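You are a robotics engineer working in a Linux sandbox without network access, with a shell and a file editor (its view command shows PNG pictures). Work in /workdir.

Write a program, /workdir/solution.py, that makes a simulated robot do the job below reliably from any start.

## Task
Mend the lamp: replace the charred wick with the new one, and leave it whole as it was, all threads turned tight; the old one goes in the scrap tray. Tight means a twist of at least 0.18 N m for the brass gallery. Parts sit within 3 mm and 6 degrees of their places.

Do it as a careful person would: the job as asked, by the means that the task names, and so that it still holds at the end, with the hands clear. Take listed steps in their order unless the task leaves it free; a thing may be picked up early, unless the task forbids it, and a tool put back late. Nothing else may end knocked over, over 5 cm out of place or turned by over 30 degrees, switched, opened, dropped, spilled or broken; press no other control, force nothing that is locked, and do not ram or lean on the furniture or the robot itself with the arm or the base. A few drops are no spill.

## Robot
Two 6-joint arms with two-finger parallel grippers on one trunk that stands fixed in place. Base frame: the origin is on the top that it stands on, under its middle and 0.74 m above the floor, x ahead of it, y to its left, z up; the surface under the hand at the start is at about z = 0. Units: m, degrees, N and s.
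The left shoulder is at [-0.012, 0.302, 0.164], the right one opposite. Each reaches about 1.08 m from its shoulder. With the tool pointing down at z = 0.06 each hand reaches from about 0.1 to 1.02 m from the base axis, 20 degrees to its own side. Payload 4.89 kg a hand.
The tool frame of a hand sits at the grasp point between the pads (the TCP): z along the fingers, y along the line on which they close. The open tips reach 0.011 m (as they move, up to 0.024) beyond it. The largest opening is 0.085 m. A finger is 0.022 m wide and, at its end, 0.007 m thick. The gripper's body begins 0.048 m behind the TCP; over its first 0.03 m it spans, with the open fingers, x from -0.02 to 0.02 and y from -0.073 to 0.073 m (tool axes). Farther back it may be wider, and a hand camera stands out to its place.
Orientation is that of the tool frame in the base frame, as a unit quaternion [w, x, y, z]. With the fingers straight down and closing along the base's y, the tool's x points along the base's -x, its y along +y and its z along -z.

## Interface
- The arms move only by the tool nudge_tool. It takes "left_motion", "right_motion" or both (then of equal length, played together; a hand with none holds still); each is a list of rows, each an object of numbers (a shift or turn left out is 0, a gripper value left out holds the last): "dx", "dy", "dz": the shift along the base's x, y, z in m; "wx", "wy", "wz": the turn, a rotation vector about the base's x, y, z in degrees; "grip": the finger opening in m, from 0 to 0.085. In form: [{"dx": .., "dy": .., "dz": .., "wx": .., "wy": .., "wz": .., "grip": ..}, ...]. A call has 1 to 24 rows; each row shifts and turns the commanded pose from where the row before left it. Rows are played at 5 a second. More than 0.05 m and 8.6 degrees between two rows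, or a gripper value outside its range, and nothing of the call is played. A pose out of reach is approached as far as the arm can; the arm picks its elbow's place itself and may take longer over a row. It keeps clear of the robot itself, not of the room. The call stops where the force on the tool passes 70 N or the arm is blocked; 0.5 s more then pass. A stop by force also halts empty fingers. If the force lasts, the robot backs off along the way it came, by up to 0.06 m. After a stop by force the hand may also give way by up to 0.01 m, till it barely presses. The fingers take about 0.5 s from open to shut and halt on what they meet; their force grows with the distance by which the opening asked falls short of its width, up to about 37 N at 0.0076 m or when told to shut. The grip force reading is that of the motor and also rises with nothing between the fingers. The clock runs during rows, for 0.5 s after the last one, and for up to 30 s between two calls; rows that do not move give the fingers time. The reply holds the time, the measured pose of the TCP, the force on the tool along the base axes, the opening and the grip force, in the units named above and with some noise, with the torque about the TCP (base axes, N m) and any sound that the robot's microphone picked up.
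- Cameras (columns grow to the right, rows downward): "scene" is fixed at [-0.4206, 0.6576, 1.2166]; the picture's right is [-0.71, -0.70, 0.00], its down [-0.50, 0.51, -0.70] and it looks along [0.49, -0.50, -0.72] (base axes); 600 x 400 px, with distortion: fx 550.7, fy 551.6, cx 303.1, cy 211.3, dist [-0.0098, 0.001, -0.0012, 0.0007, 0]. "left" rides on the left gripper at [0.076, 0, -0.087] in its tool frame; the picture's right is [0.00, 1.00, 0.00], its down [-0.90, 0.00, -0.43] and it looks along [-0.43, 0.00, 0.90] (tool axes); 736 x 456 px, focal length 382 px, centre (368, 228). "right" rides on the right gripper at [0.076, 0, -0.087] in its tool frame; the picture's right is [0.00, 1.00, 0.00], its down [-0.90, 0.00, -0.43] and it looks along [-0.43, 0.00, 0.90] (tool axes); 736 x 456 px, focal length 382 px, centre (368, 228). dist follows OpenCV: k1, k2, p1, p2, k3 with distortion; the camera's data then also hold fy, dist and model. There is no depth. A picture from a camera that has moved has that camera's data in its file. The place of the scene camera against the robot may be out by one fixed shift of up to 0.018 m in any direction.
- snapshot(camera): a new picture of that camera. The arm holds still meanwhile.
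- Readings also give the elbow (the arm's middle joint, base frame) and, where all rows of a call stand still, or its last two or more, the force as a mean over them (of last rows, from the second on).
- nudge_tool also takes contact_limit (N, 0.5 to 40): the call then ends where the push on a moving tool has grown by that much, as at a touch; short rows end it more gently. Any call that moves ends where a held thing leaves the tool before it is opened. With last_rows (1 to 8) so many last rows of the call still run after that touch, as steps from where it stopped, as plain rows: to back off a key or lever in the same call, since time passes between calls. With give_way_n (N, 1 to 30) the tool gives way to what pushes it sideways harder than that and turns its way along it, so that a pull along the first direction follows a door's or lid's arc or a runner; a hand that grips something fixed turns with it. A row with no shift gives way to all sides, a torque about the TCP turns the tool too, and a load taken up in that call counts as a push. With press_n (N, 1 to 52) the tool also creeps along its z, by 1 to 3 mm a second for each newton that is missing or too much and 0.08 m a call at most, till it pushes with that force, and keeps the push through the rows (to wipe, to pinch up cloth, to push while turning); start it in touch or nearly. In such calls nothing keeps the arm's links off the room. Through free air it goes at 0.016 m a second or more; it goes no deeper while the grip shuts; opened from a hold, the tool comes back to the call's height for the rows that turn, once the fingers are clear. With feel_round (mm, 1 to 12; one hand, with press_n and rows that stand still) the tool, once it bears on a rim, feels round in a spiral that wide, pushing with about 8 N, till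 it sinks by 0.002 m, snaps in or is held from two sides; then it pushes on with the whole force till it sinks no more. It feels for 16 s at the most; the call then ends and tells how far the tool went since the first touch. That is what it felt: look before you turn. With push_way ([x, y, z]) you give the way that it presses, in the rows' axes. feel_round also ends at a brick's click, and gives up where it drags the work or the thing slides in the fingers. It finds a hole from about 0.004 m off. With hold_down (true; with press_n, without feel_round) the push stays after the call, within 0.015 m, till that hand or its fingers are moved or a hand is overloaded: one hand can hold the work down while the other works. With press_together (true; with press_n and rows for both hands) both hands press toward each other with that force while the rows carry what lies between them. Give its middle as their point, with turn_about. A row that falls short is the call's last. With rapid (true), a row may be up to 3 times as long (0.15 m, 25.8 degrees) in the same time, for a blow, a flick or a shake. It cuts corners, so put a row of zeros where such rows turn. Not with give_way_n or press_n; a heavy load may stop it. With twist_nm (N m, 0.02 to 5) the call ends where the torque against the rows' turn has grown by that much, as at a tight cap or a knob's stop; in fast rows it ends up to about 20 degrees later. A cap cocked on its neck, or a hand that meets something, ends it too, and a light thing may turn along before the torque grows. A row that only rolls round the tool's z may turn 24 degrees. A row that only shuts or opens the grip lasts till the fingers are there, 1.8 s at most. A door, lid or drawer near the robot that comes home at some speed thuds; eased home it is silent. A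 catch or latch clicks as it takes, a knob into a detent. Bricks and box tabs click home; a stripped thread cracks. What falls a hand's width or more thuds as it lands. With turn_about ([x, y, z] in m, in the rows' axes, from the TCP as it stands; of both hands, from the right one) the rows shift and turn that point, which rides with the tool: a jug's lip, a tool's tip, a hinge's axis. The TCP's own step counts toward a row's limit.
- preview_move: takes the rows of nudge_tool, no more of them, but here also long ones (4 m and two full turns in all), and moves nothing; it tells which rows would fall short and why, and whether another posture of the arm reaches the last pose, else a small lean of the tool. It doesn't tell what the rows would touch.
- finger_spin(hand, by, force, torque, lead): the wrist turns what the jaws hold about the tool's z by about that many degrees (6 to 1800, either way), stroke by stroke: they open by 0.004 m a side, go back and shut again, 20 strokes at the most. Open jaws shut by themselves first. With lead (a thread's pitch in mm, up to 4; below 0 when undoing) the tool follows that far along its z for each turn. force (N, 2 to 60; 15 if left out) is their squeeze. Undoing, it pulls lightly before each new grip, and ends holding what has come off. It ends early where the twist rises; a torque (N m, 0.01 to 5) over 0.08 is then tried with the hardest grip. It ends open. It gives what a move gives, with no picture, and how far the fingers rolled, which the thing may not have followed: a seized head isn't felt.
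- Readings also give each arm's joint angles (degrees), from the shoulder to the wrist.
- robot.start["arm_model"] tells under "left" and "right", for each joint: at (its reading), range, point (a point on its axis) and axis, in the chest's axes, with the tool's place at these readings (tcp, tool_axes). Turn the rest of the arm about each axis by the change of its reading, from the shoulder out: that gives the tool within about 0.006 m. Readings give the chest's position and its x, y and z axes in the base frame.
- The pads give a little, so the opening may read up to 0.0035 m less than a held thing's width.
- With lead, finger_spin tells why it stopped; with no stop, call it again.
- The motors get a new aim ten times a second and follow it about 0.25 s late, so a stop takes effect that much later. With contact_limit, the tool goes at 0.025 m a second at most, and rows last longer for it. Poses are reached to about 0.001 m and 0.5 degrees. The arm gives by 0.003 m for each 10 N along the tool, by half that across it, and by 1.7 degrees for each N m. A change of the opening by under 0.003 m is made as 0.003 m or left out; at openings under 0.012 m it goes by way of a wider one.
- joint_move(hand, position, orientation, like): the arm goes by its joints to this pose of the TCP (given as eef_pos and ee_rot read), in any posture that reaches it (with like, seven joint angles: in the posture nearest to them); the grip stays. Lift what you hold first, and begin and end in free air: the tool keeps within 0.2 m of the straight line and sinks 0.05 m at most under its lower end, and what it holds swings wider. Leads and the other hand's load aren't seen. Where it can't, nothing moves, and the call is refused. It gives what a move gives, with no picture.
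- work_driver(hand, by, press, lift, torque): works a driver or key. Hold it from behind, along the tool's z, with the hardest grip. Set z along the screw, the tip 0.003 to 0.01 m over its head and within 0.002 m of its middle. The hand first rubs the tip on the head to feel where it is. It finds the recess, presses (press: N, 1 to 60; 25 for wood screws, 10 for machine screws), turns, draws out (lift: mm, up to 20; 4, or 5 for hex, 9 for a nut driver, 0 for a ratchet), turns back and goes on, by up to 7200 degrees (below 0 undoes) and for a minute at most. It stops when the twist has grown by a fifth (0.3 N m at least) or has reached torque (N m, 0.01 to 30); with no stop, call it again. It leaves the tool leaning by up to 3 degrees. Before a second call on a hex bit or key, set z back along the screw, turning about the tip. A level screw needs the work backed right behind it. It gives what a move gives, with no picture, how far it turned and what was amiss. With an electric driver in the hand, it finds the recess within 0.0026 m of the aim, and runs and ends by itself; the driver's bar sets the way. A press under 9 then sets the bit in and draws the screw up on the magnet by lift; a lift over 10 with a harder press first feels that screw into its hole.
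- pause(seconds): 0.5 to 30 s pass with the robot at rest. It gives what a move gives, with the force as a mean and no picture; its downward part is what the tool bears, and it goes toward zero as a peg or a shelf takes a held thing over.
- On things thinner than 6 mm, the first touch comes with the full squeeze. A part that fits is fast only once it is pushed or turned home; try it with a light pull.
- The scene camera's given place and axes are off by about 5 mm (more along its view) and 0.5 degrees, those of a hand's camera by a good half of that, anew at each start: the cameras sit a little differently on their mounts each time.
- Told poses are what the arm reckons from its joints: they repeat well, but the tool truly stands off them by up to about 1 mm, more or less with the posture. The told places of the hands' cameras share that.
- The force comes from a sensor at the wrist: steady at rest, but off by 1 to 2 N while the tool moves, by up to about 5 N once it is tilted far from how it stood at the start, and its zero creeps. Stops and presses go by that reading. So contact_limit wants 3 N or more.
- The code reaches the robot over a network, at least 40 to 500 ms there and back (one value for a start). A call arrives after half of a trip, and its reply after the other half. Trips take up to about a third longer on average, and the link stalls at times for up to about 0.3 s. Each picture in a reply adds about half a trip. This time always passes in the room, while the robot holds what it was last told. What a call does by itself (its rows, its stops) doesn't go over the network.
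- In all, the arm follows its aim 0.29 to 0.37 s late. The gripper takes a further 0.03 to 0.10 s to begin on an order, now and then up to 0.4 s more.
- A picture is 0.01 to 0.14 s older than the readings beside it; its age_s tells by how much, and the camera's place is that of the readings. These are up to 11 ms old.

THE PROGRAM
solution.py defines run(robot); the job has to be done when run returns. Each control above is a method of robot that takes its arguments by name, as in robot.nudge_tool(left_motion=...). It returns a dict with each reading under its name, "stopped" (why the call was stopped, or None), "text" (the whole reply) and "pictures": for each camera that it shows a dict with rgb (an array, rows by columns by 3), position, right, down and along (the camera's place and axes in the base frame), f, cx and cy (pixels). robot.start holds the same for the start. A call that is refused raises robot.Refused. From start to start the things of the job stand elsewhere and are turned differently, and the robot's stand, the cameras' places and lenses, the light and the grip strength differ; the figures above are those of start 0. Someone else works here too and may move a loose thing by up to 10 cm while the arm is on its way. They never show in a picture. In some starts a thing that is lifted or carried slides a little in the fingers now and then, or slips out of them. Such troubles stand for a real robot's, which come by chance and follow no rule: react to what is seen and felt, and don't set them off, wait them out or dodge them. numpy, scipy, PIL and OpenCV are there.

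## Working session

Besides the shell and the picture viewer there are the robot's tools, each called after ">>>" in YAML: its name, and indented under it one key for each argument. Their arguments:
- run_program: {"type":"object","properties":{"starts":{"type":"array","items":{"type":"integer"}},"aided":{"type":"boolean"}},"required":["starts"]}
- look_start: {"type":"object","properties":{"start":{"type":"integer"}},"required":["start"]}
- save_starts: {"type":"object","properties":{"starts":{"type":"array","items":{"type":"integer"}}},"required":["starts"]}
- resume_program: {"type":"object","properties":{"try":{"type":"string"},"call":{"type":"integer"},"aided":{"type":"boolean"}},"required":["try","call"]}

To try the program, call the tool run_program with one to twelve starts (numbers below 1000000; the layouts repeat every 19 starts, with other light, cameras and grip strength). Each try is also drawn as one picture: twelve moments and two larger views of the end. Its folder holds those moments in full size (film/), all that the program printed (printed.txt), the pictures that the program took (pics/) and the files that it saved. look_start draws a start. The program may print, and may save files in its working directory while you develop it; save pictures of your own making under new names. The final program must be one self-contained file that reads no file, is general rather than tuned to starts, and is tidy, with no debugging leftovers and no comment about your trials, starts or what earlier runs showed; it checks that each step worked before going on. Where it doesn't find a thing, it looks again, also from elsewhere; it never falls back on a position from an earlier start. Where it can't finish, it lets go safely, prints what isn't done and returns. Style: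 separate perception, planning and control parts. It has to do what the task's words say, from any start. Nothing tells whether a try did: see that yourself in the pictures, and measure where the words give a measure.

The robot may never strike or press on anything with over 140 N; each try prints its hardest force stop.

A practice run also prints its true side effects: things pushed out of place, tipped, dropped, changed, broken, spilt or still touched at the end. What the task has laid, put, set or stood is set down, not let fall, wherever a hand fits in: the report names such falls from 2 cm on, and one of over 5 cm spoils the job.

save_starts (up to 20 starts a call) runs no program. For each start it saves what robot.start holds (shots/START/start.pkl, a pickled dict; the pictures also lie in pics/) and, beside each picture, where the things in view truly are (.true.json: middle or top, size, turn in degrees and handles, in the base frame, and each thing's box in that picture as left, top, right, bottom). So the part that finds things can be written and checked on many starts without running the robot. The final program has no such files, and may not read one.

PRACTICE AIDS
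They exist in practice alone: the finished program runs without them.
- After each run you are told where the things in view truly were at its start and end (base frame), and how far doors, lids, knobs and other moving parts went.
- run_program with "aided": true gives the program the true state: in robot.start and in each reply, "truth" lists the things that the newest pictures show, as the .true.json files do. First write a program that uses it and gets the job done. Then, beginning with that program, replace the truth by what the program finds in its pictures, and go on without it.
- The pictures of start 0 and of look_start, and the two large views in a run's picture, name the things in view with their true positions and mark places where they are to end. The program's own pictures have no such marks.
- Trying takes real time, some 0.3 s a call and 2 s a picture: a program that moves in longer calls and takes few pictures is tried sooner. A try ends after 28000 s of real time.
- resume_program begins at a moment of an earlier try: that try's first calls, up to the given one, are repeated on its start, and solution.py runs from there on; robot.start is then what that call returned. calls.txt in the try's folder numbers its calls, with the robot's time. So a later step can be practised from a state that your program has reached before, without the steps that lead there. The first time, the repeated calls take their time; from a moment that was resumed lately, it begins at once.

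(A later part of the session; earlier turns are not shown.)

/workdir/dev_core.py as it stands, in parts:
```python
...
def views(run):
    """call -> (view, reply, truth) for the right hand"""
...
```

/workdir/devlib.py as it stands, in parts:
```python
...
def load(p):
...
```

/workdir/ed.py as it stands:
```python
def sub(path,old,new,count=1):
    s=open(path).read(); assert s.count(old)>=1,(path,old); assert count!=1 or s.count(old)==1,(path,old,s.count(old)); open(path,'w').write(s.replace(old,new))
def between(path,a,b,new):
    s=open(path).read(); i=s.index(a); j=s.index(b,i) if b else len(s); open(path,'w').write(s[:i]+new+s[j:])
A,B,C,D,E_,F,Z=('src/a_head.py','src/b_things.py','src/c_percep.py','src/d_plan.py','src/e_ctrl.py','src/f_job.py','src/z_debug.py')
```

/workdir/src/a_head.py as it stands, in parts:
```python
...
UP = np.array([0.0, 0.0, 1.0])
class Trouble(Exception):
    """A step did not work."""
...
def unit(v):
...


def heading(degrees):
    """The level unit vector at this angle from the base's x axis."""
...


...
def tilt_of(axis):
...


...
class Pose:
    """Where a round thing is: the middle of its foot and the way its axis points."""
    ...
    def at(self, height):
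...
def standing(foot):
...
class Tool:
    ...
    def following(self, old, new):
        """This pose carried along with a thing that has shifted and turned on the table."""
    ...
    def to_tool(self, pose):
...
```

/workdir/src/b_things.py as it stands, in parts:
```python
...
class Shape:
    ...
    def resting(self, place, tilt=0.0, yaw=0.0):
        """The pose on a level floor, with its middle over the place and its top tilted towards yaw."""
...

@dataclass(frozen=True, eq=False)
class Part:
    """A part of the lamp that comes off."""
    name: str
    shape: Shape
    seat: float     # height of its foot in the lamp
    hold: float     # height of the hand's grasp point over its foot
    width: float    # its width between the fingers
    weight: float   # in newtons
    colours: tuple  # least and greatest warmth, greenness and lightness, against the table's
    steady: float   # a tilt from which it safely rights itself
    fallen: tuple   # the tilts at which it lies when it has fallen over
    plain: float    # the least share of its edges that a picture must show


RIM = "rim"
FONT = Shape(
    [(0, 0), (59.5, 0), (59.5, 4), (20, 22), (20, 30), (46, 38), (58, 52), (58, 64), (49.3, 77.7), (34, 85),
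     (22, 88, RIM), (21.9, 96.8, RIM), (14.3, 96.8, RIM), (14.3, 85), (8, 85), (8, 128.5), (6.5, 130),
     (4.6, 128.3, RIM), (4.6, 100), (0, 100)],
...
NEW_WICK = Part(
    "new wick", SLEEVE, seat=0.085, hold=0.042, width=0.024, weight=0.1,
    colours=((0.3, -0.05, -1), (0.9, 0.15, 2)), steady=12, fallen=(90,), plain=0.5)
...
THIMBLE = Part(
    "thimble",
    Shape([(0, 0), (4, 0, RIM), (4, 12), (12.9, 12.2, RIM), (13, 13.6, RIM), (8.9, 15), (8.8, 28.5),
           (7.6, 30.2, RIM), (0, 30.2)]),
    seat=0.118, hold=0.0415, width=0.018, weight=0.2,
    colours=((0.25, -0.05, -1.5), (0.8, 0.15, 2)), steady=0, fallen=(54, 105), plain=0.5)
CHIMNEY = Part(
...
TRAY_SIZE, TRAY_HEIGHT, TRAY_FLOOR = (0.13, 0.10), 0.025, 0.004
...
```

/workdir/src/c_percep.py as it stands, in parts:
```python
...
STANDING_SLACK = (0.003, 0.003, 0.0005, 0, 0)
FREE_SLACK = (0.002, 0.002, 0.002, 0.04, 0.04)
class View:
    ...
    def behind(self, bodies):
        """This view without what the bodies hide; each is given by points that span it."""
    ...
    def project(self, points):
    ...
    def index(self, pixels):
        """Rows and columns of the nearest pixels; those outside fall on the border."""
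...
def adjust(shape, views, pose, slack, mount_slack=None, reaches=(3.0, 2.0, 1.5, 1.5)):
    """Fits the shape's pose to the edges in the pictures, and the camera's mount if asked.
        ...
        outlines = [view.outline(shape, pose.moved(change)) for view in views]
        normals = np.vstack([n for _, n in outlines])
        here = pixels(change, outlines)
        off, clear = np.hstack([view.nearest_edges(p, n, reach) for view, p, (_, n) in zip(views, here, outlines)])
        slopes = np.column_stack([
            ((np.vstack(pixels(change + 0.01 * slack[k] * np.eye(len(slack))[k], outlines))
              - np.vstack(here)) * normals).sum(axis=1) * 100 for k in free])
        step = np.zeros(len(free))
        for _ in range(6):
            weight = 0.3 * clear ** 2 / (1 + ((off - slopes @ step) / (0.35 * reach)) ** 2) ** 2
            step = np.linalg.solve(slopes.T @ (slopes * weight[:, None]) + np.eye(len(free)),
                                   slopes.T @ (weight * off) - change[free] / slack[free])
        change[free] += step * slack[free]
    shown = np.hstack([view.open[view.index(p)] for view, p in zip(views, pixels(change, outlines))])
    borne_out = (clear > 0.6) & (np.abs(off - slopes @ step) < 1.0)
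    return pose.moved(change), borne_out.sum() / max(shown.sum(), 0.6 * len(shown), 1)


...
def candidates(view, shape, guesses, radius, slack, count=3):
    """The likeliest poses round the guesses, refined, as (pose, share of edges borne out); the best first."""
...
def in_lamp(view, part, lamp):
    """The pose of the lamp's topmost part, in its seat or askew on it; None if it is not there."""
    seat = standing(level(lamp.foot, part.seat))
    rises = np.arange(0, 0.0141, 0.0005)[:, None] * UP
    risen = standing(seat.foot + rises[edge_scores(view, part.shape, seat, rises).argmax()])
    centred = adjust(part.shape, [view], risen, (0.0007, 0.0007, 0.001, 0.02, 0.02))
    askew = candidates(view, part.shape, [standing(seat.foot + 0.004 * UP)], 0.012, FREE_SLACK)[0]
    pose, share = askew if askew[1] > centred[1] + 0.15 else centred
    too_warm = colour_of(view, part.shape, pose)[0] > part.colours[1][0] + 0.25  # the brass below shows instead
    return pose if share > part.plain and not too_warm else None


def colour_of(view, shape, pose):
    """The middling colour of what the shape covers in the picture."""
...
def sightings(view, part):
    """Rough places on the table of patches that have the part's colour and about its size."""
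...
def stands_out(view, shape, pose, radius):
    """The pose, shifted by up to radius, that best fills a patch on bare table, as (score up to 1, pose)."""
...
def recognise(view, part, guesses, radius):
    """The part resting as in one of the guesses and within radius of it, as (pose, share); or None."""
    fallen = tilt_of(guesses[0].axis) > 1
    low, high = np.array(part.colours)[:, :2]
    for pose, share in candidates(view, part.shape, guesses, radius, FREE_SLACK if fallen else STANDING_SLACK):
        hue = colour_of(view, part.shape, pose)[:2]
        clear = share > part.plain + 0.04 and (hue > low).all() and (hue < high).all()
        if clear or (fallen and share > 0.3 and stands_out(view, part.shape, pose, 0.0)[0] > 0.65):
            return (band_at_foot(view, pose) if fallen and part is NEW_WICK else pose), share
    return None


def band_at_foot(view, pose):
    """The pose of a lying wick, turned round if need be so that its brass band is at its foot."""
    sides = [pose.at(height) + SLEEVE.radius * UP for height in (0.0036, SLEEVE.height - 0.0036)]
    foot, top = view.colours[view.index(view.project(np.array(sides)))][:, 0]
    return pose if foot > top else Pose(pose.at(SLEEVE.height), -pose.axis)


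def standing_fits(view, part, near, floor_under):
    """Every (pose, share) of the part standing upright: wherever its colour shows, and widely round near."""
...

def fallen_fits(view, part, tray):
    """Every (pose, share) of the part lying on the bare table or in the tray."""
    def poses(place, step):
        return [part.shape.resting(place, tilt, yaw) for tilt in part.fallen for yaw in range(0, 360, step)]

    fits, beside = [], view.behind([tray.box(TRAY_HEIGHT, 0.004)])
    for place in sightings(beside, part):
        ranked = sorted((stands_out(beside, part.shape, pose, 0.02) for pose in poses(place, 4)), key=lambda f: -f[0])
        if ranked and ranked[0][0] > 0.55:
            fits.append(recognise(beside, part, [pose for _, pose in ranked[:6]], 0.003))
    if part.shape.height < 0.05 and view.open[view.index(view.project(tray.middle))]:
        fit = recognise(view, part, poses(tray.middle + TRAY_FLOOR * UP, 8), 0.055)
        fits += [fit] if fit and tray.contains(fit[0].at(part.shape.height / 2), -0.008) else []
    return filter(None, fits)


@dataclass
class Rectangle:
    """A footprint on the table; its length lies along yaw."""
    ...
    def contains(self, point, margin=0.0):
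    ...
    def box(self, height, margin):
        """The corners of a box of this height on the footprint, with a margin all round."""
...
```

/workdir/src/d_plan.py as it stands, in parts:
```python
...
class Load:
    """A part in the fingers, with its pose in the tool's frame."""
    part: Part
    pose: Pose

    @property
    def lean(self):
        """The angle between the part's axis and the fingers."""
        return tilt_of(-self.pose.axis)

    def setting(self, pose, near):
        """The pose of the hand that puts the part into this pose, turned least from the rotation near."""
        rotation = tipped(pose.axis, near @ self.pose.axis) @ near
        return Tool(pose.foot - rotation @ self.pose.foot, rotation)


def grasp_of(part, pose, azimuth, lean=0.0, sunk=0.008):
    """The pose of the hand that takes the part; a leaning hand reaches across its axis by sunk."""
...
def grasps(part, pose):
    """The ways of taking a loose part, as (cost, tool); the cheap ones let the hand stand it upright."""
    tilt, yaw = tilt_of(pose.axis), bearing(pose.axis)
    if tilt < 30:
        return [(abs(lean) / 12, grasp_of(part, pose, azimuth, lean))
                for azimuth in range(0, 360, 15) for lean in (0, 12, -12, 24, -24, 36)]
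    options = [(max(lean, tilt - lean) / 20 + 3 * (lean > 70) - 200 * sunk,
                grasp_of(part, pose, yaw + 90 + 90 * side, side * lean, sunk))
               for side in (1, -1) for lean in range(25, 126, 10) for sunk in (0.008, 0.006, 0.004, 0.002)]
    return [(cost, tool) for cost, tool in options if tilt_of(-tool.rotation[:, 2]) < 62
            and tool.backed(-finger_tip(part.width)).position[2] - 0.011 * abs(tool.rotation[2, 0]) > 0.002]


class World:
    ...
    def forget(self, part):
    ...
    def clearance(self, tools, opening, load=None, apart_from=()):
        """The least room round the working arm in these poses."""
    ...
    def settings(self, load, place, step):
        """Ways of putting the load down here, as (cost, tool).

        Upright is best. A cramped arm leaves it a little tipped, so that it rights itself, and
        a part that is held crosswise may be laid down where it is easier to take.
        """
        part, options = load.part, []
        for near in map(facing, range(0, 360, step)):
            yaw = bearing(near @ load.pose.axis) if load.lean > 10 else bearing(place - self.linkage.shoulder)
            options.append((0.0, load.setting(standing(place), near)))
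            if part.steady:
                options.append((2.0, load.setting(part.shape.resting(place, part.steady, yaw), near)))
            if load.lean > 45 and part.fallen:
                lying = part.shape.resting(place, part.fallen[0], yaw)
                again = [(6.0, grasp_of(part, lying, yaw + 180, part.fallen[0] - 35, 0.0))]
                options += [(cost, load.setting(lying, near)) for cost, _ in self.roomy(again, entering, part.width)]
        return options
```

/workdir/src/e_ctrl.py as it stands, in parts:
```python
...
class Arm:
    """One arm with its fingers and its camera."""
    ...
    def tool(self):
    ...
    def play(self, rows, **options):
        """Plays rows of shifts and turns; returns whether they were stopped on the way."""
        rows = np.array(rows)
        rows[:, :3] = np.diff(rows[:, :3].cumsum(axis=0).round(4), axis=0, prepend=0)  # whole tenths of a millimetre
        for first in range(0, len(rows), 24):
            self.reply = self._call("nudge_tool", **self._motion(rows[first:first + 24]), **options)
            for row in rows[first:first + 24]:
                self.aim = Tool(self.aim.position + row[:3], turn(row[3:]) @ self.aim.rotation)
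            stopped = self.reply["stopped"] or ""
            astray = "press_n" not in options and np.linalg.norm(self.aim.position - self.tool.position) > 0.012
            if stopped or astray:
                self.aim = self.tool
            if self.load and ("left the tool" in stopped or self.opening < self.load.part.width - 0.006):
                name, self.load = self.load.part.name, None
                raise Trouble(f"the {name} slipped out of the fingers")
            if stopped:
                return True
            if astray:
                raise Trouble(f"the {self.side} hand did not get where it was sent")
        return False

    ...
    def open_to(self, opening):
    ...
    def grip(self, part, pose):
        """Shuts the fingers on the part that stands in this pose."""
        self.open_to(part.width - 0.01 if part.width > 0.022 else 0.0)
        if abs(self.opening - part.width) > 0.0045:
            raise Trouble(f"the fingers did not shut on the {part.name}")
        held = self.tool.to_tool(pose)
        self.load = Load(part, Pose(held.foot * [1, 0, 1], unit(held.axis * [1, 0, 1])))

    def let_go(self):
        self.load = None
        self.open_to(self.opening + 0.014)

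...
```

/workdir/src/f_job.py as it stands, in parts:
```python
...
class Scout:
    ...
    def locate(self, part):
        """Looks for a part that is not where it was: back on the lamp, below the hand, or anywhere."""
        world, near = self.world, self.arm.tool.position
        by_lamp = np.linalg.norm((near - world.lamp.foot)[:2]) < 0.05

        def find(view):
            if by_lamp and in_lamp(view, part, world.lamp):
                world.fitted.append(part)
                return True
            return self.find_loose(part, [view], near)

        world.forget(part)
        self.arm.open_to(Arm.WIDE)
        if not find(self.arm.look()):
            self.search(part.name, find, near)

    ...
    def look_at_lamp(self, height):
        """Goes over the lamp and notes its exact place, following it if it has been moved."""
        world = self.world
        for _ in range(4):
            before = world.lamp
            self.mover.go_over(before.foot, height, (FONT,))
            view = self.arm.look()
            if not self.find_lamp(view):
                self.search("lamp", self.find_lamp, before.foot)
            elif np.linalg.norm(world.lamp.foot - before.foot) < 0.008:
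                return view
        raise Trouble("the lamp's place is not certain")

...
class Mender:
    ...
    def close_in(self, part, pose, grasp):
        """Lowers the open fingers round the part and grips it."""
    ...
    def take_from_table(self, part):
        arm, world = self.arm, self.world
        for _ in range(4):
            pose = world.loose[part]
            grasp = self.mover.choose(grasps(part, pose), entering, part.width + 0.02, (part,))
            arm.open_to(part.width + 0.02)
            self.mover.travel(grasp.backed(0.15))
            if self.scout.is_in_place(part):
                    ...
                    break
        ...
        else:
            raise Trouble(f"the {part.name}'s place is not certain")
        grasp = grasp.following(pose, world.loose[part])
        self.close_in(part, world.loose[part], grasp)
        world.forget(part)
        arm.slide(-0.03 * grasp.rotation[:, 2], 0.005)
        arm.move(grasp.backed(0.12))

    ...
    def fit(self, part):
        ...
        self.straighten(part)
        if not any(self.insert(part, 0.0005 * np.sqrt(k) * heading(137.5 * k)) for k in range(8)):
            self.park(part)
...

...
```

View /workdir/viz/a.png

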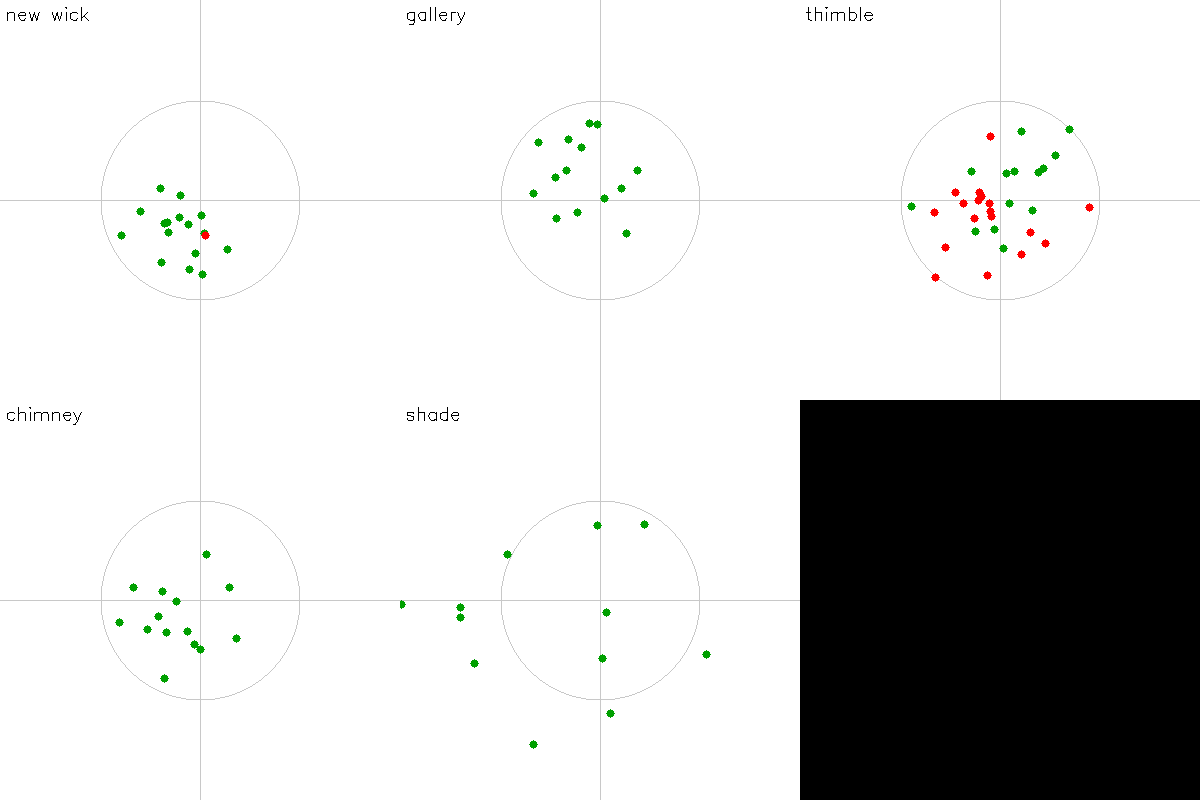

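```bash
cd /workdir; cat > /tmp/e.py <<'EOF'
from ed import *
between(C,'''    centred = adjust(part.shape''','''    too_warm =''','''    fits = [adjust(part.shape, [view], pose, (0.0007, 0.0007, 0.001, 0.02, 0.02)) for pose in (seat, risen)]
    fits.append(candidates(view, part.shape, [standing(seat.foot + 0.004 * UP)], 0.012, FREE_SLACK)[0])
    pose, share = fits[np.argmax([fit[1] - handicap for fit, handicap in zip(fits, (0.0, 0.05, 0.15))])]
''')
between(C,'''    fallen = tilt_of(guesses[0].axis) > 1''','def band_at_foot','''    lying = abs(guesses[0].axis[2]) < 0.999
    low, high = np.array(part.colours)[:, :2]
    for pose, share in candidates(view, part.shape, guesses, radius, FREE_SLACK if lying else STANDING_SLACK):
        hue = colour_of(view, part.shape, pose)[:2]
        clear = share > part.plain + 0.04 and (hue > low).all() and (hue < high).all()
        if clear or (tilt_of(pose.axis) > 30 and share > 0.3 and stands_out(view, part.shape, pose, 0.0)[0] > 0.6):
            return (band_at_foot(view, pose) if lying and part is NEW_WICK else pose), share
    return None


''')
between(C,'def fallen_fits(','@dataclass\nclass Rectangle','''def fallen_fits(view, part, tray):
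    """Every (pose, share) of the part lying or upturned, on the bare table or in the tray."""
    def poses(place, tilt, step):
        return [part.shape.resting(place, tilt, yaw) for yaw in (range(0, 360, step) if tilt < 180 else [0])]

    fits, shape, beside = [], part.shape, view.behind([tray.box(TRAY_HEIGHT, 0.004)])
    for place, tilt in product(sightings(beside, part), part.fallen):
        ranked = sorted((stands_out(beside, shape, pose, 0.02) for pose in poses(place, tilt, 4)), key=lambda f: -f[0])
        if ranked[0][0] > 0.5:
            fits.append(recognise(beside, part, [pose for _, pose in ranked[:6]], 0.005))
    tray_shows = view.open[view.index(view.project(tray.middle))]
    for tilt in part.fallen if tray_shows and shape.height < 0.05 else ():
        fit = recognise(view, part, poses(tray.middle + TRAY_FLOOR * UP, tilt, 8), 0.055)
        fits += [fit] if fit and tray.contains(fit[0].at(shape.height / 2), -0.008) else []
    return filter(None, fits)


''')
sub(B,'fallen=(54, 105)','fallen=(54, 105, 180)')
sub(B,'''    plain: float    # the least share of its edges that a picture must show
''','''    plain: float    # the least share of its edges that a picture must show

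    def width_in(self, pose):
        """Its width where the fingers take it in this pose; upturned, that is at its foot."""
        corners = self.shape.corners
        return 2 * corners[corners[:, 1] == 0, 0].max() if tilt_of(pose.axis) > 150 else self.width
''')
sub(B,"the tilts at which it lies when it has fallen over","the tilts at which it rests when it has fallen over")
sub(D,'''    options = [(max(lean, tilt - lean)''','''    if tilt > 150:
        foot_up = standing(pose.at(part.shape.height) + 0.006 * UP)
        return [(abs(lean - 20) / 12, grasp_of(part, foot_up, azimuth, lean, 0.002))
                for azimuth in range(0, 360, 15) for lean in (20, -20)]
    options = [(max(lean, tilt - lean)''')
sub(D,'''            if load.lean > 45 and part.fallen:
                lying = part.shape.resting(place, part.fallen[0], yaw)
                again = [(6.0, grasp_of(part, lying, yaw + 180, part.fallen[0] - 35, 0.0))]
''','''            for tilt in part.fallen[:2] if load.lean > 45 else ():
                lying = part.shape.resting(place, tilt, yaw)
                again = [(3.0 + tilt / 18, grasp_of(part, lying, yaw + 180, tilt - 35, 0.0))]
''')
sub(D,'''    part: Part
    pose: Pose

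    @property
    def lean''','''    part: Part
    pose: Pose
    width: float

    @property
    def lean''')
sub(E_,'self.opening < self.load.part.width - 0.006','self.opening < self.load.width - 0.005')
between(E_,'''        self.open_to(part.width - 0.01 if''','    def let_go','''        width = part.width_in(pose)
        self.open_to(width - 0.01 if width > 0.022 else 0.0)
        if abs(self.opening - width) > 0.0045:
            raise Trouble(f"the fingers did not shut on the {part.name}")
        held = self.tool.to_tool(pose)
        self.load = Load(part, Pose(held.foot * [1, 0, 1], unit(held.axis * [1, 0, 1])), self.opening)

''')
sub(F,'''        world.forget(part)
        self.arm.open_to(Arm.WIDE)
''','''        world.forget(part)
        if world.clearance([self.arm.tool], Arm.WIDE) > 0.005:
            self.arm.open_to(Arm.WIDE)
''')
sub(F,'''        grasp = grasp.following(pose, world.loose[part])
        self.close_in(part, world.loose[part], grasp)
        world.forget(part)
''','''        grasp = grasp.following(pose, world.loose[part])
        self.close_in(part, world.loose.pop(part), grasp)
''')
sub(F,'''        for _ in range(4):
            if self.arm.load.lean''','''        for _ in range(6):
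            if self.arm.load.lean''')
sub(F,'0.0005 * np.sqrt(k) * heading(137.5 * k)) for k in range(8))','0.00045 * np.sqrt(k) * heading(137.5 * k)) for k in range(12))')
EOF
python /tmp/e.py; cat > t15.py <<'EOF'
from dev_core import *
V=views('runs/028_start208'); tray=Rectangle(np.array([.242,-.18,0]),59,TRAY_SIZE); sh=THIMBLE.shape
for k in sorted(V):
    if k<297: continue
    v=V[k][0](); t=time.process_time(); fits=list(fallen_fits(v,THIMBLE,tray)); st=list(standing_fits(v,THIMBLE,None,level))
    print(k,'t %.1f'%(time.process_time()-t),[('%.2f'%q,'%.2f'%stands_out(v,sh,p,0)[0],(p.at(sh.height/2)*1000).round(1).tolist(),round(tilt_of(p.axis))) for p,q in fits+st])
EOF
python t15.py | cut -c1-250; python t10.py | grep thimble | cut -c1-200
```

```text
297 t 0.6 [('0.55', '0.86', [453.0, -358.1, 12.5], 54), ('0.74', '0.90', [451.5, -358.5, 15.1], 180), ('0.61', '0.83', [453.3, -358.0, 15.1], 0)]
299 t 0.8 [('0.52', '0.86', [453.6, -358.1, 11.7], 54), ('0.77', '0.89', [451.5, -358.6, 15.1], 180)]
305 t 0.3 [('0.59', '0.79', [457.8, -356.8, 12.2], 54), ('0.57', '0.75', [456.7, -357.5, 12.2], 105), ('0.74', '0.81', [451.0, -357.8, 15.1], 180), ('0.61', '0.75', [454.4, -357.7, 15.1], 0)]
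307 t 0.7 [('0.47', '0.84', [457.7, -358.4, 12.1], 54), ('0.33', '0.80', [458.4, -358.0, 12.4], 105), ('0.57', '0.75', [450.8, -358.0, 15.2], 180)]
319 t 0.3 [('0.55', '0.80', [457.0, -357.2, 12.5], 54), ('0.47', '0.75', [456.5, -357.8, 12.3], 105), ('0.67', '0.81', [450.8, -358.1, 15.1], 180), ('0.54', '0.77', [453.8, -358.2, 15.1], 0)]
321 t 0.6 [('0.46', '0.85', [458.1, -357.6, 12.1], 54), ('0.35', '0.81', [458.6, -358.3, 12.6], 105), ('0.58', '0.75', [451.2, -357.9, 15.2], 180)]
333 t 0.3 [('0.59', '0.78', [457.4, -359.7, 12.6], 54), ('0.50', '0.74', [457.2, -359.1, 12.1], 105), ('0.69', '0.80', [451.2, -358.4, 15.1], 180), ('0.58', '0.78', [454.2, -358.4, 15.1], 0)]
335 t 0.3 [('0.61', '0.79', [457.4, -359.6, 12.6], 54), ('0.51', '0.76', [457.0, -358.0, 12.3], 105), ('0.71', '0.80', [451.2, -358.3, 15.1], 180), ('0.61', '0.76', [454.7, -358.4, 15.1], 0)]
340 t 2.3 [('0.60', '0.84', [452.0, -356.6, 11.9], 54), ('0.33', '0.61', [454.1, -356.2, 12.2], 105), ('0.82', '0.92', [451.6, -358.7, 15.1], 180), ('0.78', '0.89', [452.0, -357.8, 15.1], 0)]
342 t 0.4 [('0.47', '0.86', [452.8, -356.8, 11.8], 54), ('0.39', '0.65', [454.5, -355.3, 12.2], 105), ('0.84', '0.92', [451.4, -358.4, 15.2], 180)]
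345 t 2.5 [('0.55', '0.85', [452.8, -357.2, 11.9], 54), ('0.31', '0.60', [453.8, -356.1, 12.2], 105), ('0.83', '0.91', [451.3, -358.7, 15.1], 180), ('0.74', '0.89', [451.7, -357.9, 15.1], 0)]
350 t 2.3 [('0.57', '0.85', [452.0, -356.5, 11.9], 54), ('0.32', '0.60', [453.2, -355.3, 12.3], 105), ('0.82', '0.92', [451.4, -358.5, 15.1], 180), ('0.76', '0.90', [451.9, -357.8, 15.1], 0)]
352 t 0.4 [('0.46', '0.86', [452.7, -357.1, 11.7], 54), ('0.35', '0.65', [454.4, -355.6, 12.2], 105), ('0.84', '0.92', [451.3, -358.8, 15.2], 180), ('0.59', '0.88', [452.2, -357.4, 15.1], 0)]
363 t 2.3 [('0.56', '0.84', [453.6, -357.2, 12.0], 54), ('0.35', '0.61', [454.4, -356.0, 12.1], 105), ('0.81', '0.91', [452.1, -358.7, 15.1], 180), ('0.70', '0.89', [452.6, -357.9, 15.1], 0)]
365 t 0.4 [('0.48', '0.86', [452.3, -357.1, 12.2], 54), ('0.32', '0.67', [453.7, -354.6, 12.0], 105), ('0.80', '0.92', [451.6, -358.8, 15.2], 180)]
368 t 2.5 [('0.55', '0.86', [451.8, -356.7, 12.1], 54), ('0.41', '0.61', [454.0, -355.7, 12.0], 105), ('0.86', '0.91', [451.9, -358.8, 15.1], 180), ('0.75', '0.89', [452.3, -357.9, 15.1], 0)]
373 t 2.3 [('0.52', '0.85', [452.4, -356.8, 11.9], 54), ('0.40', '0.61', [454.1, -356.0, 12.1], 105), ('0.85', '0.91', [451.9, -358.7, 15.1], 180), ('0.68', '0.89', [452.4, -358.0, 15.1], 0)]
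375 t 0.4 [('0.56', '0.85', [452.5, -357.1, 12.2], 54), ('0.79', '0.92', [451.8, -358.7, 15.1], 180), ('0.55', '0.88', [452.5, -357.4, 15.1], 0)]
386 t 2.3 [('0.58', '0.83', [453.9, -357.3, 12.0], 54), ('0.85', '0.92', [452.9, -359.2, 15.1], 180), ('0.78', '0.88', [453.6, -358.5, 15.1], 0)]
388 t 0.4 [('0.50', '0.85', [453.4, -357.6, 12.0], 54), ('0.84', '0.92', [452.7, -359.3, 15.1], 180), ('0.56', '0.88', [453.5, -358.1, 15.1], 0)]
399 t 2.4 [('0.59', '0.84', [455.2, -358.4, 11.9], 54), ('0.42', '0.61', [456.2, -357.3, 12.3], 105), ('0.86', '0.91', [453.5, -359.7, 15.1], 180), ('0.73', '0.89', [454.1, -359.0, 15.1], 0)]
401 t 0.4 [('0.50', '0.86', [454.0, -358.2, 12.2], 54), ('0.34', '0.65', [455.2, -355.7, 12.1], 105), ('0.82', '0.93', [453.3, -359.8, 15.1], 180), ('0.55', '0.89', [454.1, -358.5, 15.1], 0)]
412 t 2.3 [('0.56', '0.84', [455.2, -357.9, 11.9], 54), ('0.81', '0.91', [453.6, -359.3, 15.1], 180), ('0.77', '0.89', [454.1, -358.5, 15.1], 0)]
414 t 0.4 [('0.48', '0.86', [454.1, -357.6, 12.0], 54), ('0.34', '0.65', [456.3, -356.3, 12.5], 105), ('0.82', '0.93', [453.4, -359.4, 15.1], 180)]
417 t 2.5 [('0.58', '0.84', [455.0, -358.1, 11.9], 54), ('0.39', '0.60', [456.1, -357.2, 12.0], 105), ('0.81', '0.92', [453.5, -359.6, 15.1], 180), ('0.69', '0.90', [454.0, -358.8, 15.1], 0)]
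422 t 2.3 [('0.56', '0.84', [454.3, -357.7, 12.0], 54), ('0.32', '0.61', [455.6, -356.5, 12.0], 105), ('0.81', '0.92', [453.5, -359.6, 15.1], 180), ('0.75', '0.90', [454.0, -358.8, 15.1], 0)]
424 t 0.4 [('0.50', '0.85', [454.2, -357.6, 11.8], 54), ('0.83', '0.93', [453.4, -359.4, 15.1], 180)]
427 t 2.5 [('0.53', '0.84', [455.0, -358.3, 11.9], 54), ('0.83', '0.92', [453.4, -359.6, 15.1], 180), ('0.73', '0.89', [453.9, -358.7, 15.1], 0)]
432 t 2.3 [('0.53', '0.84', [454.9, -358.1, 11.9], 54), ('0.75', '0.92', [453.4, -359.6, 15.1], 180), ('0.73', '0.89', [453.9, -358.7, 15.1], 0)]
434 t 0.4 [('0.44', '0.86', [454.6, -358.0, 11.8], 54), ('0.31', '0.63', [456.7, -356.2, 12.2], 105), ('0.82', '0.93', [453.3, -359.6, 15.1], 180)]
437 t 2.5 [('0.56', '0.86', [454.2, -357.6, 11.9], 54), ('0.33', '0.60', [455.9, -356.5, 12.1], 105), ('0.80', '0.93', [453.7, -359.6, 15.1], 180), ('0.77', '0.90', [454.2, -358.8, 15.1], 0)]
442 t 2.3 [('0.53', '0.86', [453.8, -357.9, 12.0], 54), ('0.33', '0.60', [455.9, -356.5, 12.1], 105), ('0.79', '0.92', [453.7, -359.6, 15.1], 180), ('0.54', '0.00', [240.5, -179.4, 16.4], 105), ('0.79', '0.90', [454.1, -358.8, 15.1], 0)]
444 t 0.4 [('0.48', '0.87', [454.8, -358.0, 12.0], 54), ('0.84', '0.92', [453.4, -359.7, 15.2], 180), ('0.58', '0.88', [454.2, -358.2, 15.1], 0)]
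t93 thimble 197 true out 0.79 t 1.1 [('0.43', '0.74', [-0.2, -0.0, -0.2], 53), ('0.55', '0.78', [0.3, 0.0, -0.5], 1), ('0.30', '0.64', [23.5, -115.8, 0.0], 83)]
t93 thimble 199 true out 0.79 t 1.1 [('0.43', '0.74', [-0.2, -0.0, -0.2], 53), ('0.57', '0.79', [0.3, 0.1, -0.6], 1), ('0.30', '0.61', [2.8, -0.7, 3.0], 73), ('0.33', '0.64', [24.2, -115.9, -0.1], 86)
t93 thimble 204 true out 0.88 t 0.8 [('0.43', '0.85', [-0.5, 0.9, -0.2], 5)]
t93 thimble 209 true out 0.79 t 0.9 [('0.48', '0.73', [0.1, 0.3, -0.2], 54), ('0.51', '0.74', [-0.2, 0.3, 0.1], 5), ('0.37', '0.62', [3.1, 2.1, 3.0], 73)]
t93 thimble 213 true out 0.78 t 0.6 [('0.41', '0.73', [-0.1, -0.2, -0.1], 54), ('0.44', '0.75', [-0.1, 0.5, 0.1], 2)]
t93 thimble 217 true out 0.75 t 1.5 [('0.34', '0.60', [25.2, -96.3, 0.0], 152), ('0.32', '0.62', [4.4, 3.2, 0.4], 160), ('0.42', '0.72', [-0.2, 0.5, -0.1], 2)]
t93 thimble 229 true out 0.84 t 0.8 [('0.33', '0.62', [5.9, 2.1, 0.2], 61), ('0.45', '0.82', [-0.3, 1.4, 0.3], 5)]
t93 thimble 268 true out 0.58 t 1.5 []
t93 thimble 289 true out 0.51 t 1.0 [('0.35', '0.64', [6.0, -124.2, 0.4], 115)]
t96 thimble 126 true out 0.82 t 0.6 [('0.40', '0.73', [-0.0, -0.2, 0.7], 49), ('0.56', '0.80', [-0.2, -0.6, 0.5], 2)]
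t96 thimble 128 true out 0.83 t 0.4 [('0.40', '0.81', [-0.5, -1.4, 0.6], 49), ('0.61', '0.81', [-0.1, -0.6, 0.5], 3)]
t96 thimble 132 true out 0.81 t 0.3 [('0.33', '0.69', [-0.5, -1.6, 1.0], 54), ('0.54', '0.76', [-0.5, -1.4, 0.5], 4)]
t96 thimble 136 true out 0.80 t 0.3 [('0.53', '0.77', [-0.6, -0.8, 0.6], 2)]
t96 thimble 140 true out 0.89 t 0.7 [('0.43', '0.81', [-1.8, 0.1, 1.0], 5)]
t96 thimble 168 true out 0.85 t 2.2 [('0.47', '0.81', [-1.2, -0.7, 0.7], 2), ('0.31', '0.63', [0.9, -5.1, 3.7], 77), ('0.58', '0.63', [64.0, 525.0, 1.2], 53), ('0.57', '0.64', [64.2, 525.1, 1.4], 151)
106 thimble 142 true out 0.79 t 0.4 [('0.42', '0.65', [0.5, 0.2, 1.4], 52), ('0.41', '0.77', [-1.0, -0.0, 0.9], 1)]
106 thimble 144 true out 0.79 t 0.6 [('0.39', '0.65', [0.6, 0.2, 1.4], 52), ('0.45', '0.76', [-0.9, -0.1, 1.0], 1)]
106 thimble 149 true out 0.68 t 0.6 [('0.54', '0.65', [-0.6, -0.0, 1.2], 51), ('0.58', '0.67', [-0.8, -0.1, 1.4], 3)]
106 thimble 153 true out 0.78 t 0.3 [('0.48', '0.74', [-0.3, 0.4, 1.2], 8)]
106 thimble 157 true out 0.82 t 0.3 [('0.42', '0.81', [-1.0, 0.2, 1.3], 3)]
```

```bash
cd /workdir; cat mk.sh; wc -l src/*.py; cat src/a_head.py src/b_things.py
```

```text
#!/bin/bash
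cd /workdir
if [ "$1" = final ]; then cat src/[a-f]_*.py > solution.py; else cat src/[a-f]_*.py src/z_debug.py > solution.py; fi
python -c "import solution"
  116 src/a_head.py
  162 src/b_things.py
  371 src/c_percep.py
  331 src/d_plan.py
  192 src/e_ctrl.py
  454 src/f_job.py
   82 src/z_debug.py
 1708 total
"""Mend the oil lamp: take it apart, change the wick and build it up again.

The file has four parts: what the things look like, perception, planning and
control, followed by the job that ties them together. Lengths are in metres,
angles in degrees, and places in the robot's base frame.
"""
import copy
from dataclasses import dataclass
from functools import lru_cache
from itertools import product

import cv2
import numpy as np
from scipy.spatial.transform import Rotation

UP = np.array([0.0, 0.0, 1.0])


class Trouble(Exception):
    """A step did not work."""


class Blocked(Trouble):
    """There is no way for the hand to do what is wanted."""


def unit(v):
    return v / np.linalg.norm(v, axis=-1, keepdims=True)


def heading(degrees):
    """The level unit vector at this angle from the base's x axis."""
    a = np.radians(degrees)
    return np.array([np.cos(a), np.sin(a), 0.0])


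def bearing(v):
    """The angle of a vector from the base's x axis, seen from above."""
    return float(np.degrees(np.arctan2(v[1], v[0])))


def wrap(degrees):
    return (degrees + 180.0) % 360.0 - 180.0


def turn(vector):
    """The rotation matrix of a rotation vector in degrees."""
    return Rotation.from_rotvec(vector, degrees=True).as_matrix()


def level(p, z=0.0):
    """The point at height z straight above or below p."""
    return np.array([p[0], p[1], z], float)


def tipped(axis, start=UP):
    """The shortest rotation that takes the direction start to this axis."""
    hinge = np.cross(start, axis)
    sine = np.linalg.norm(hinge)
    if sine < 1e-9:
        return np.eye(3) if start @ axis > 0 else turn([180.0, 0.0, 0.0])
    return turn(hinge / sine * np.degrees(np.arctan2(sine, start @ axis)))


def tilt_of(axis):
    return float(np.degrees(np.arccos(np.clip(axis[2], -1.0, 1.0))))


@dataclass
class Pose:
    """Where a round thing is: the middle of its foot and the way its axis points."""
    foot: np.ndarray
    axis: np.ndarray

    def at(self, height):
        return self.foot + self.axis * height

    def moved(self, change):
        """Shifted by the first three values, and its axis tipped by the last two."""
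        return Pose(self.foot + change[:3], unit(self.axis + tipped(self.axis)[:, :2] @ change[3:5]))


def standing(foot):
    return Pose(np.array(foot, float), UP)


@dataclass
class Tool:
    """A pose of a hand: its grasp point, and its axes as columns."""
    position: np.ndarray
    rotation: np.ndarray

    def shifted(self, shift):
        return Tool(self.position + shift, self.rotation)

    def backed(self, distance):
        return self.shifted(-distance * self.rotation[:, 2])

    def following(self, old, new):
        """This pose carried along with a thing that has shifted and turned on the table."""
        spin = turn(UP * (bearing(new.axis) - bearing(old.axis)))
        return Tool(new.foot + spin @ (self.position - old.foot), spin @ self.rotation)

    def to_base(self, pose):
        return Pose(self.position + self.rotation @ pose.foot, self.rotation @ pose.axis)

    def to_tool(self, pose):
        return Pose((pose.foot - self.position) @ self.rotation, pose.axis @ self.rotation)


def facing(azimuth, lean=0.0):
    """Fingers down with the camera on the side of azimuth; the hand leans over to that side."""
    x = heading(azimuth)
    y = np.cross(-UP, x)
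    return turn(-lean * y) @ np.c_[x, y, -UP]


# ---------------------------------------------------------------------------
# The things
# ---------------------------------------------------------------------------

class Shape:
    """A solid of revolution that stands on z = 0.

    An outline runs anticlockwise round a cut through the solid, as corners
    (radius, height) in millimetres. A corner with a third value is a rim that
    shows as a line in pictures. Glass outlines hide nothing behind them.
    """
    CELL = 0.00025

    def __init__(self, *outlines, glass=()):
        self.outlines, self.glass = list(outlines), list(glass)
        loops = [np.array([c[:2] for c in o]) / 1000.0 for o in self.outlines + self.glass]
        self.corners = np.vstack(loops)
        self.sides = np.vstack([np.roll(o, -1, axis=0) - o for o in loops])
        self.sides_before = np.vstack([o - np.roll(o, 1, axis=0) for o in loops])
        self.rims = np.array([len(c) > 2 for o in self.outlines + self.glass for c in o])
        self.radius, self.height = self.corners.max(axis=0)
        self.outer = cv2.convexHull(self.corners.astype(np.float32))[:, 0]
        solid = np.zeros((int(self.height / self.CELL) + 4, int(self.radius / self.CELL) + 4), np.uint8)
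        for loop in loops[:len(self.outlines)]:
            cv2.fillPoly(solid, [np.round(loop / self.CELL).astype(np.int32)], 1)
        self.solid = cv2.erode(solid, np.ones((3, 3), np.uint8)).astype(bool)

    def carrying(self, other, height):
        """This shape with another one standing on its axis at the given height."""
        def raised(outlines):
            return [[(c[0], c[1] + 1000.0 * height) + c[2:] for c in o] for o in outlines]
        return Shape(*self.outlines, *raised(other.outlines), glass=self.glass + raised(other.glass))

    def edges(self, eye, spacing):
        """Points and directions of the rims and contours that show from the eye."""
        points, directions = [], []
        reach, facing = np.hypot(eye[0], eye[1]), np.arctan2(eye[1], eye[0])
        for (r, z), side, before, rim in zip(self.corners, self.sides, self.sides_before, self.rims):
            if r > 0:
                a = np.linspace(0, 2 * np.pi, int(np.clip(2 * np.pi * r / spacing, 24, 144)), endpoint=False)
                front = [s[1] * (reach * np.cos(a) - r) - s[0] * (eye[2] - z) > 0 for s in (side, before)]
                a = a[(front[0] | front[1]) if rim else (front[0] ^ front[1])] + facing
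                points.append(np.c_[r * np.cos(a), r * np.sin(a), np.full(len(a), z)])
                directions.append(np.c_[-np.sin(a), np.cos(a), np.zeros(len(a))])
            count = int(np.linalg.norm(side) / spacing)
            if count and side[1] > 1e-6:
                cosine = (r + side[0] / side[1] * (eye[2] - z)) / max(reach, 1e-6)
                along = (np.arange(count)[:, None] + 0.5) / count * side + (r, z)
                for a in facing + np.arccos(cosine) * np.array([-1, 1]) if abs(cosine) < 1 else ():
                    spin = np.array([[np.cos(a), np.sin(a), 0.0], UP])
                    points.append(along @ spin)
                    directions.append(np.tile(unit(side) @ spin, (count, 1)))
        points, directions = np.vstack(points), np.vstack(directions)
        shown = ~self.hides(points, eye)
        return points[shown], directions[shown]

    def hides(self, points, eye):
        """Whether the solid lies between each point and the eye."""
        steps = np.arange(0.001, np.hypot(2 * self.radius, self.height), 0.0012, dtype=np.float32)
        rays = unit(eye - points).astype(np.float32)
        way = points.astype(np.float32)[:, None] + rays[:, None] * steps[:, None]
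        rows = np.clip(way[..., 2] / self.CELL + 0.5, -1, self.solid.shape[0] - 1)
        columns = np.minimum(np.hypot(way[..., 0], way[..., 1]) / self.CELL + 0.5, self.solid.shape[1] - 1)
        return self.solid[np.floor(rows).astype(int), columns.astype(int)].any(axis=1)

    def rings(self, pose, corners=None):
        """For each corner of the outline a ring of points round the solid in this pose."""
        corners = self.corners if corners is None else corners
        points = np.stack([corners[:, :1] * heading(a) + corners[:, 1:] * UP for a in range(0, 360, 30)], axis=1)
        return pose.foot + points @ tipped(pose.axis).T

    def hull(self, pose, margin=0.0):
        """Points that span the solid in this pose, with a margin all round."""
        grown = self.outer + margin * np.sign(self.outer - (0.0, self.height / 2))
        return self.rings(pose, grown).reshape(-1, 3)

    def resting(self, place, tilt=0.0, yaw=0.0):
        """The pose on a level floor, with its middle over the place and its top tilted towards yaw."""
        sine, cosine = np.sin(np.radians(tilt)), np.cos(np.radians(tilt))
        aside = sine * heading(yaw) if tilt else np.zeros(3)
        return Pose(place - aside * self.height / 2 + UP * (self.outer @ (sine, -cosine)).max(), aside + cosine * UP)

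    def distance(self, pose, points):
        """How far each point is from the solid's surface."""
        height = (points - pose.foot) @ pose.axis
        radius = np.linalg.norm(points - pose.foot - height[:, None] * pose.axis, axis=1)
        offset = np.c_[radius, height][:, None] - self.corners
        share = np.clip((offset * self.sides).sum(axis=2) / (self.sides ** 2).sum(axis=1), 0, 1)
        return np.linalg.norm(offset - share[..., None] * self.sides, axis=2).min(axis=1)


@dataclass(frozen=True, eq=False)
class Part:
    """A part of the lamp that comes off."""
    name: str
    shape: Shape
    seat: float     # height of its foot in the lamp
    hold: float     # height of the hand's grasp point over its foot
    width: float    # its width between the fingers
    weight: float   # in newtons
    colours: tuple  # least and greatest warmth, greenness and lightness, against the table's
    steady: float   # a tilt from which it safely rights itself
    fallen: tuple   # the tilts at which it rests when it has fallen over
    plain: float    # the least share of its edges that a picture must show

    def width_in(self, pose):
        """Its width where the fingers take it in this pose; upturned, that is at its foot."""
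        corners = self.shape.corners
        return 2 * corners[corners[:, 1] == 0, 0].max() if tilt_of(pose.axis) > 150 else self.width


RIM = "rim"
FONT = Shape(
    [(0, 0), (59.5, 0), (59.5, 4), (20, 22), (20, 30), (46, 38), (58, 52), (58, 64), (49.3, 77.7), (34, 85),
     (22, 88, RIM), (21.9, 96.8, RIM), (14.3, 96.8, RIM), (14.3, 85), (8, 85), (8, 128.5), (6.5, 130),
     (4.6, 128.3, RIM), (4.6, 100), (0, 100)],
    [(65, 111.8, RIM), (77.7, 111.8), (77.7, 122.5, RIM), (74.9, 122.7, RIM), (73, 119), (73, 115),
     (64.8, 114.8, RIM)])
SLEEVE = Shape([(8.4, 0), (12, 0, RIM), (12, 7.2, RIM), (12, 36, RIM), (8.4, 36, RIM)])

OLD_WICK = Part(
    "charred wick", SLEEVE, seat=0.085, hold=0.042, width=0.024, weight=0.1,
    colours=((0.25, -0.1, -4), (1.2, 0.2, 2)), steady=12, fallen=(90,), plain=0.4)
NEW_WICK = Part(
    "new wick", SLEEVE, seat=0.085, hold=0.042, width=0.024, weight=0.1,
    colours=((0.3, -0.05, -1), (0.9, 0.15, 2)), steady=12, fallen=(90,), plain=0.5)
GALLERY = Part(
    "gallery",
    Shape([(14, 0), (27, 0, RIM), (26.9, 38, RIM), (24.3, 38, RIM), (23, 35), (23, 25), (17, 25),
           (17, 37.3, RIM), (13, 42.8, RIM), (9.2, 42.8, RIM), (9.2, 18), (14, 16)]),
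    seat=0.085, hold=0.037, width=0.054, weight=1.1,
    colours=((0.8, 0.05, -4), (4, 0.8, 2)), steady=12, fallen=(90,), plain=0.45)
THIMBLE = Part(
    "thimble",
    Shape([(0, 0), (4, 0, RIM), (4, 12), (12.9, 12.2, RIM), (13, 13.6, RIM), (8.9, 15), (8.8, 28.5),
           (7.6, 30.2, RIM), (0, 30.2)]),
    seat=0.118, hold=0.0415, width=0.018, weight=0.2,
    colours=((0.25, -0.05, -1.5), (0.8, 0.15, 2)), steady=0, fallen=(54, 105, 180), plain=0.5)
CHIMNEY = Part(
    "chimney",
    Shape(glass=[[(19, 0), (21, 0), (22, 14), (27, 28), (28.4, 40), (24.7, 54), (19.3, 72),
                  (19.4, 135, RIM), (16.2, 135, RIM), (16.2, 72), (25, 40)]]),
    seat=0.110, hold=0.115, width=0.0385, weight=1.2,
    colours=((0.08, -0.02, -0.6), (0.45, 0.1, 0.8)), steady=0, fallen=(95.4,), plain=0.38)
SHADE = Part(
    "shade",
    Shape([(68, 0), (72, 0, RIM), (71.6, 12.3), (66.8, 28), (57.3, 44.2), (44, 58), (27.8, 72.5),
           (28, 88, RIM), (23.8, 88, RIM), (24.3, 73, RIM), (41, 56), (54, 42), (63, 27)]),
    seat=0.115, hold=0.093, width=0.056, weight=2.8,
    colours=((-1, 0.18, -3), (0.5, 2, 2)), steady=0, fallen=(), plain=0.53)

PITCH, THREAD_TURN = 0.002, 1080.0  # the gallery's thread
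THREAD_RISE = PITCH * THREAD_TURN / 360
TRAY_SIZE, TRAY_HEIGHT, TRAY_FLOOR = (0.13, 0.10), 0.025, 0.004
LEAFLET_SIZE, LEAFLET_TOP = (0.42, 0.193), (0.056, 0.265)  # the top edge lies behind the middle


@lru_cache(maxsize=None)
def lamp_with(*parts):
    """The shape of the font with these parts in their seats."""
    return lamp_with(*parts[:-1]).carrying(parts[-1].shape, parts[-1].seat) if parts else FONT
```

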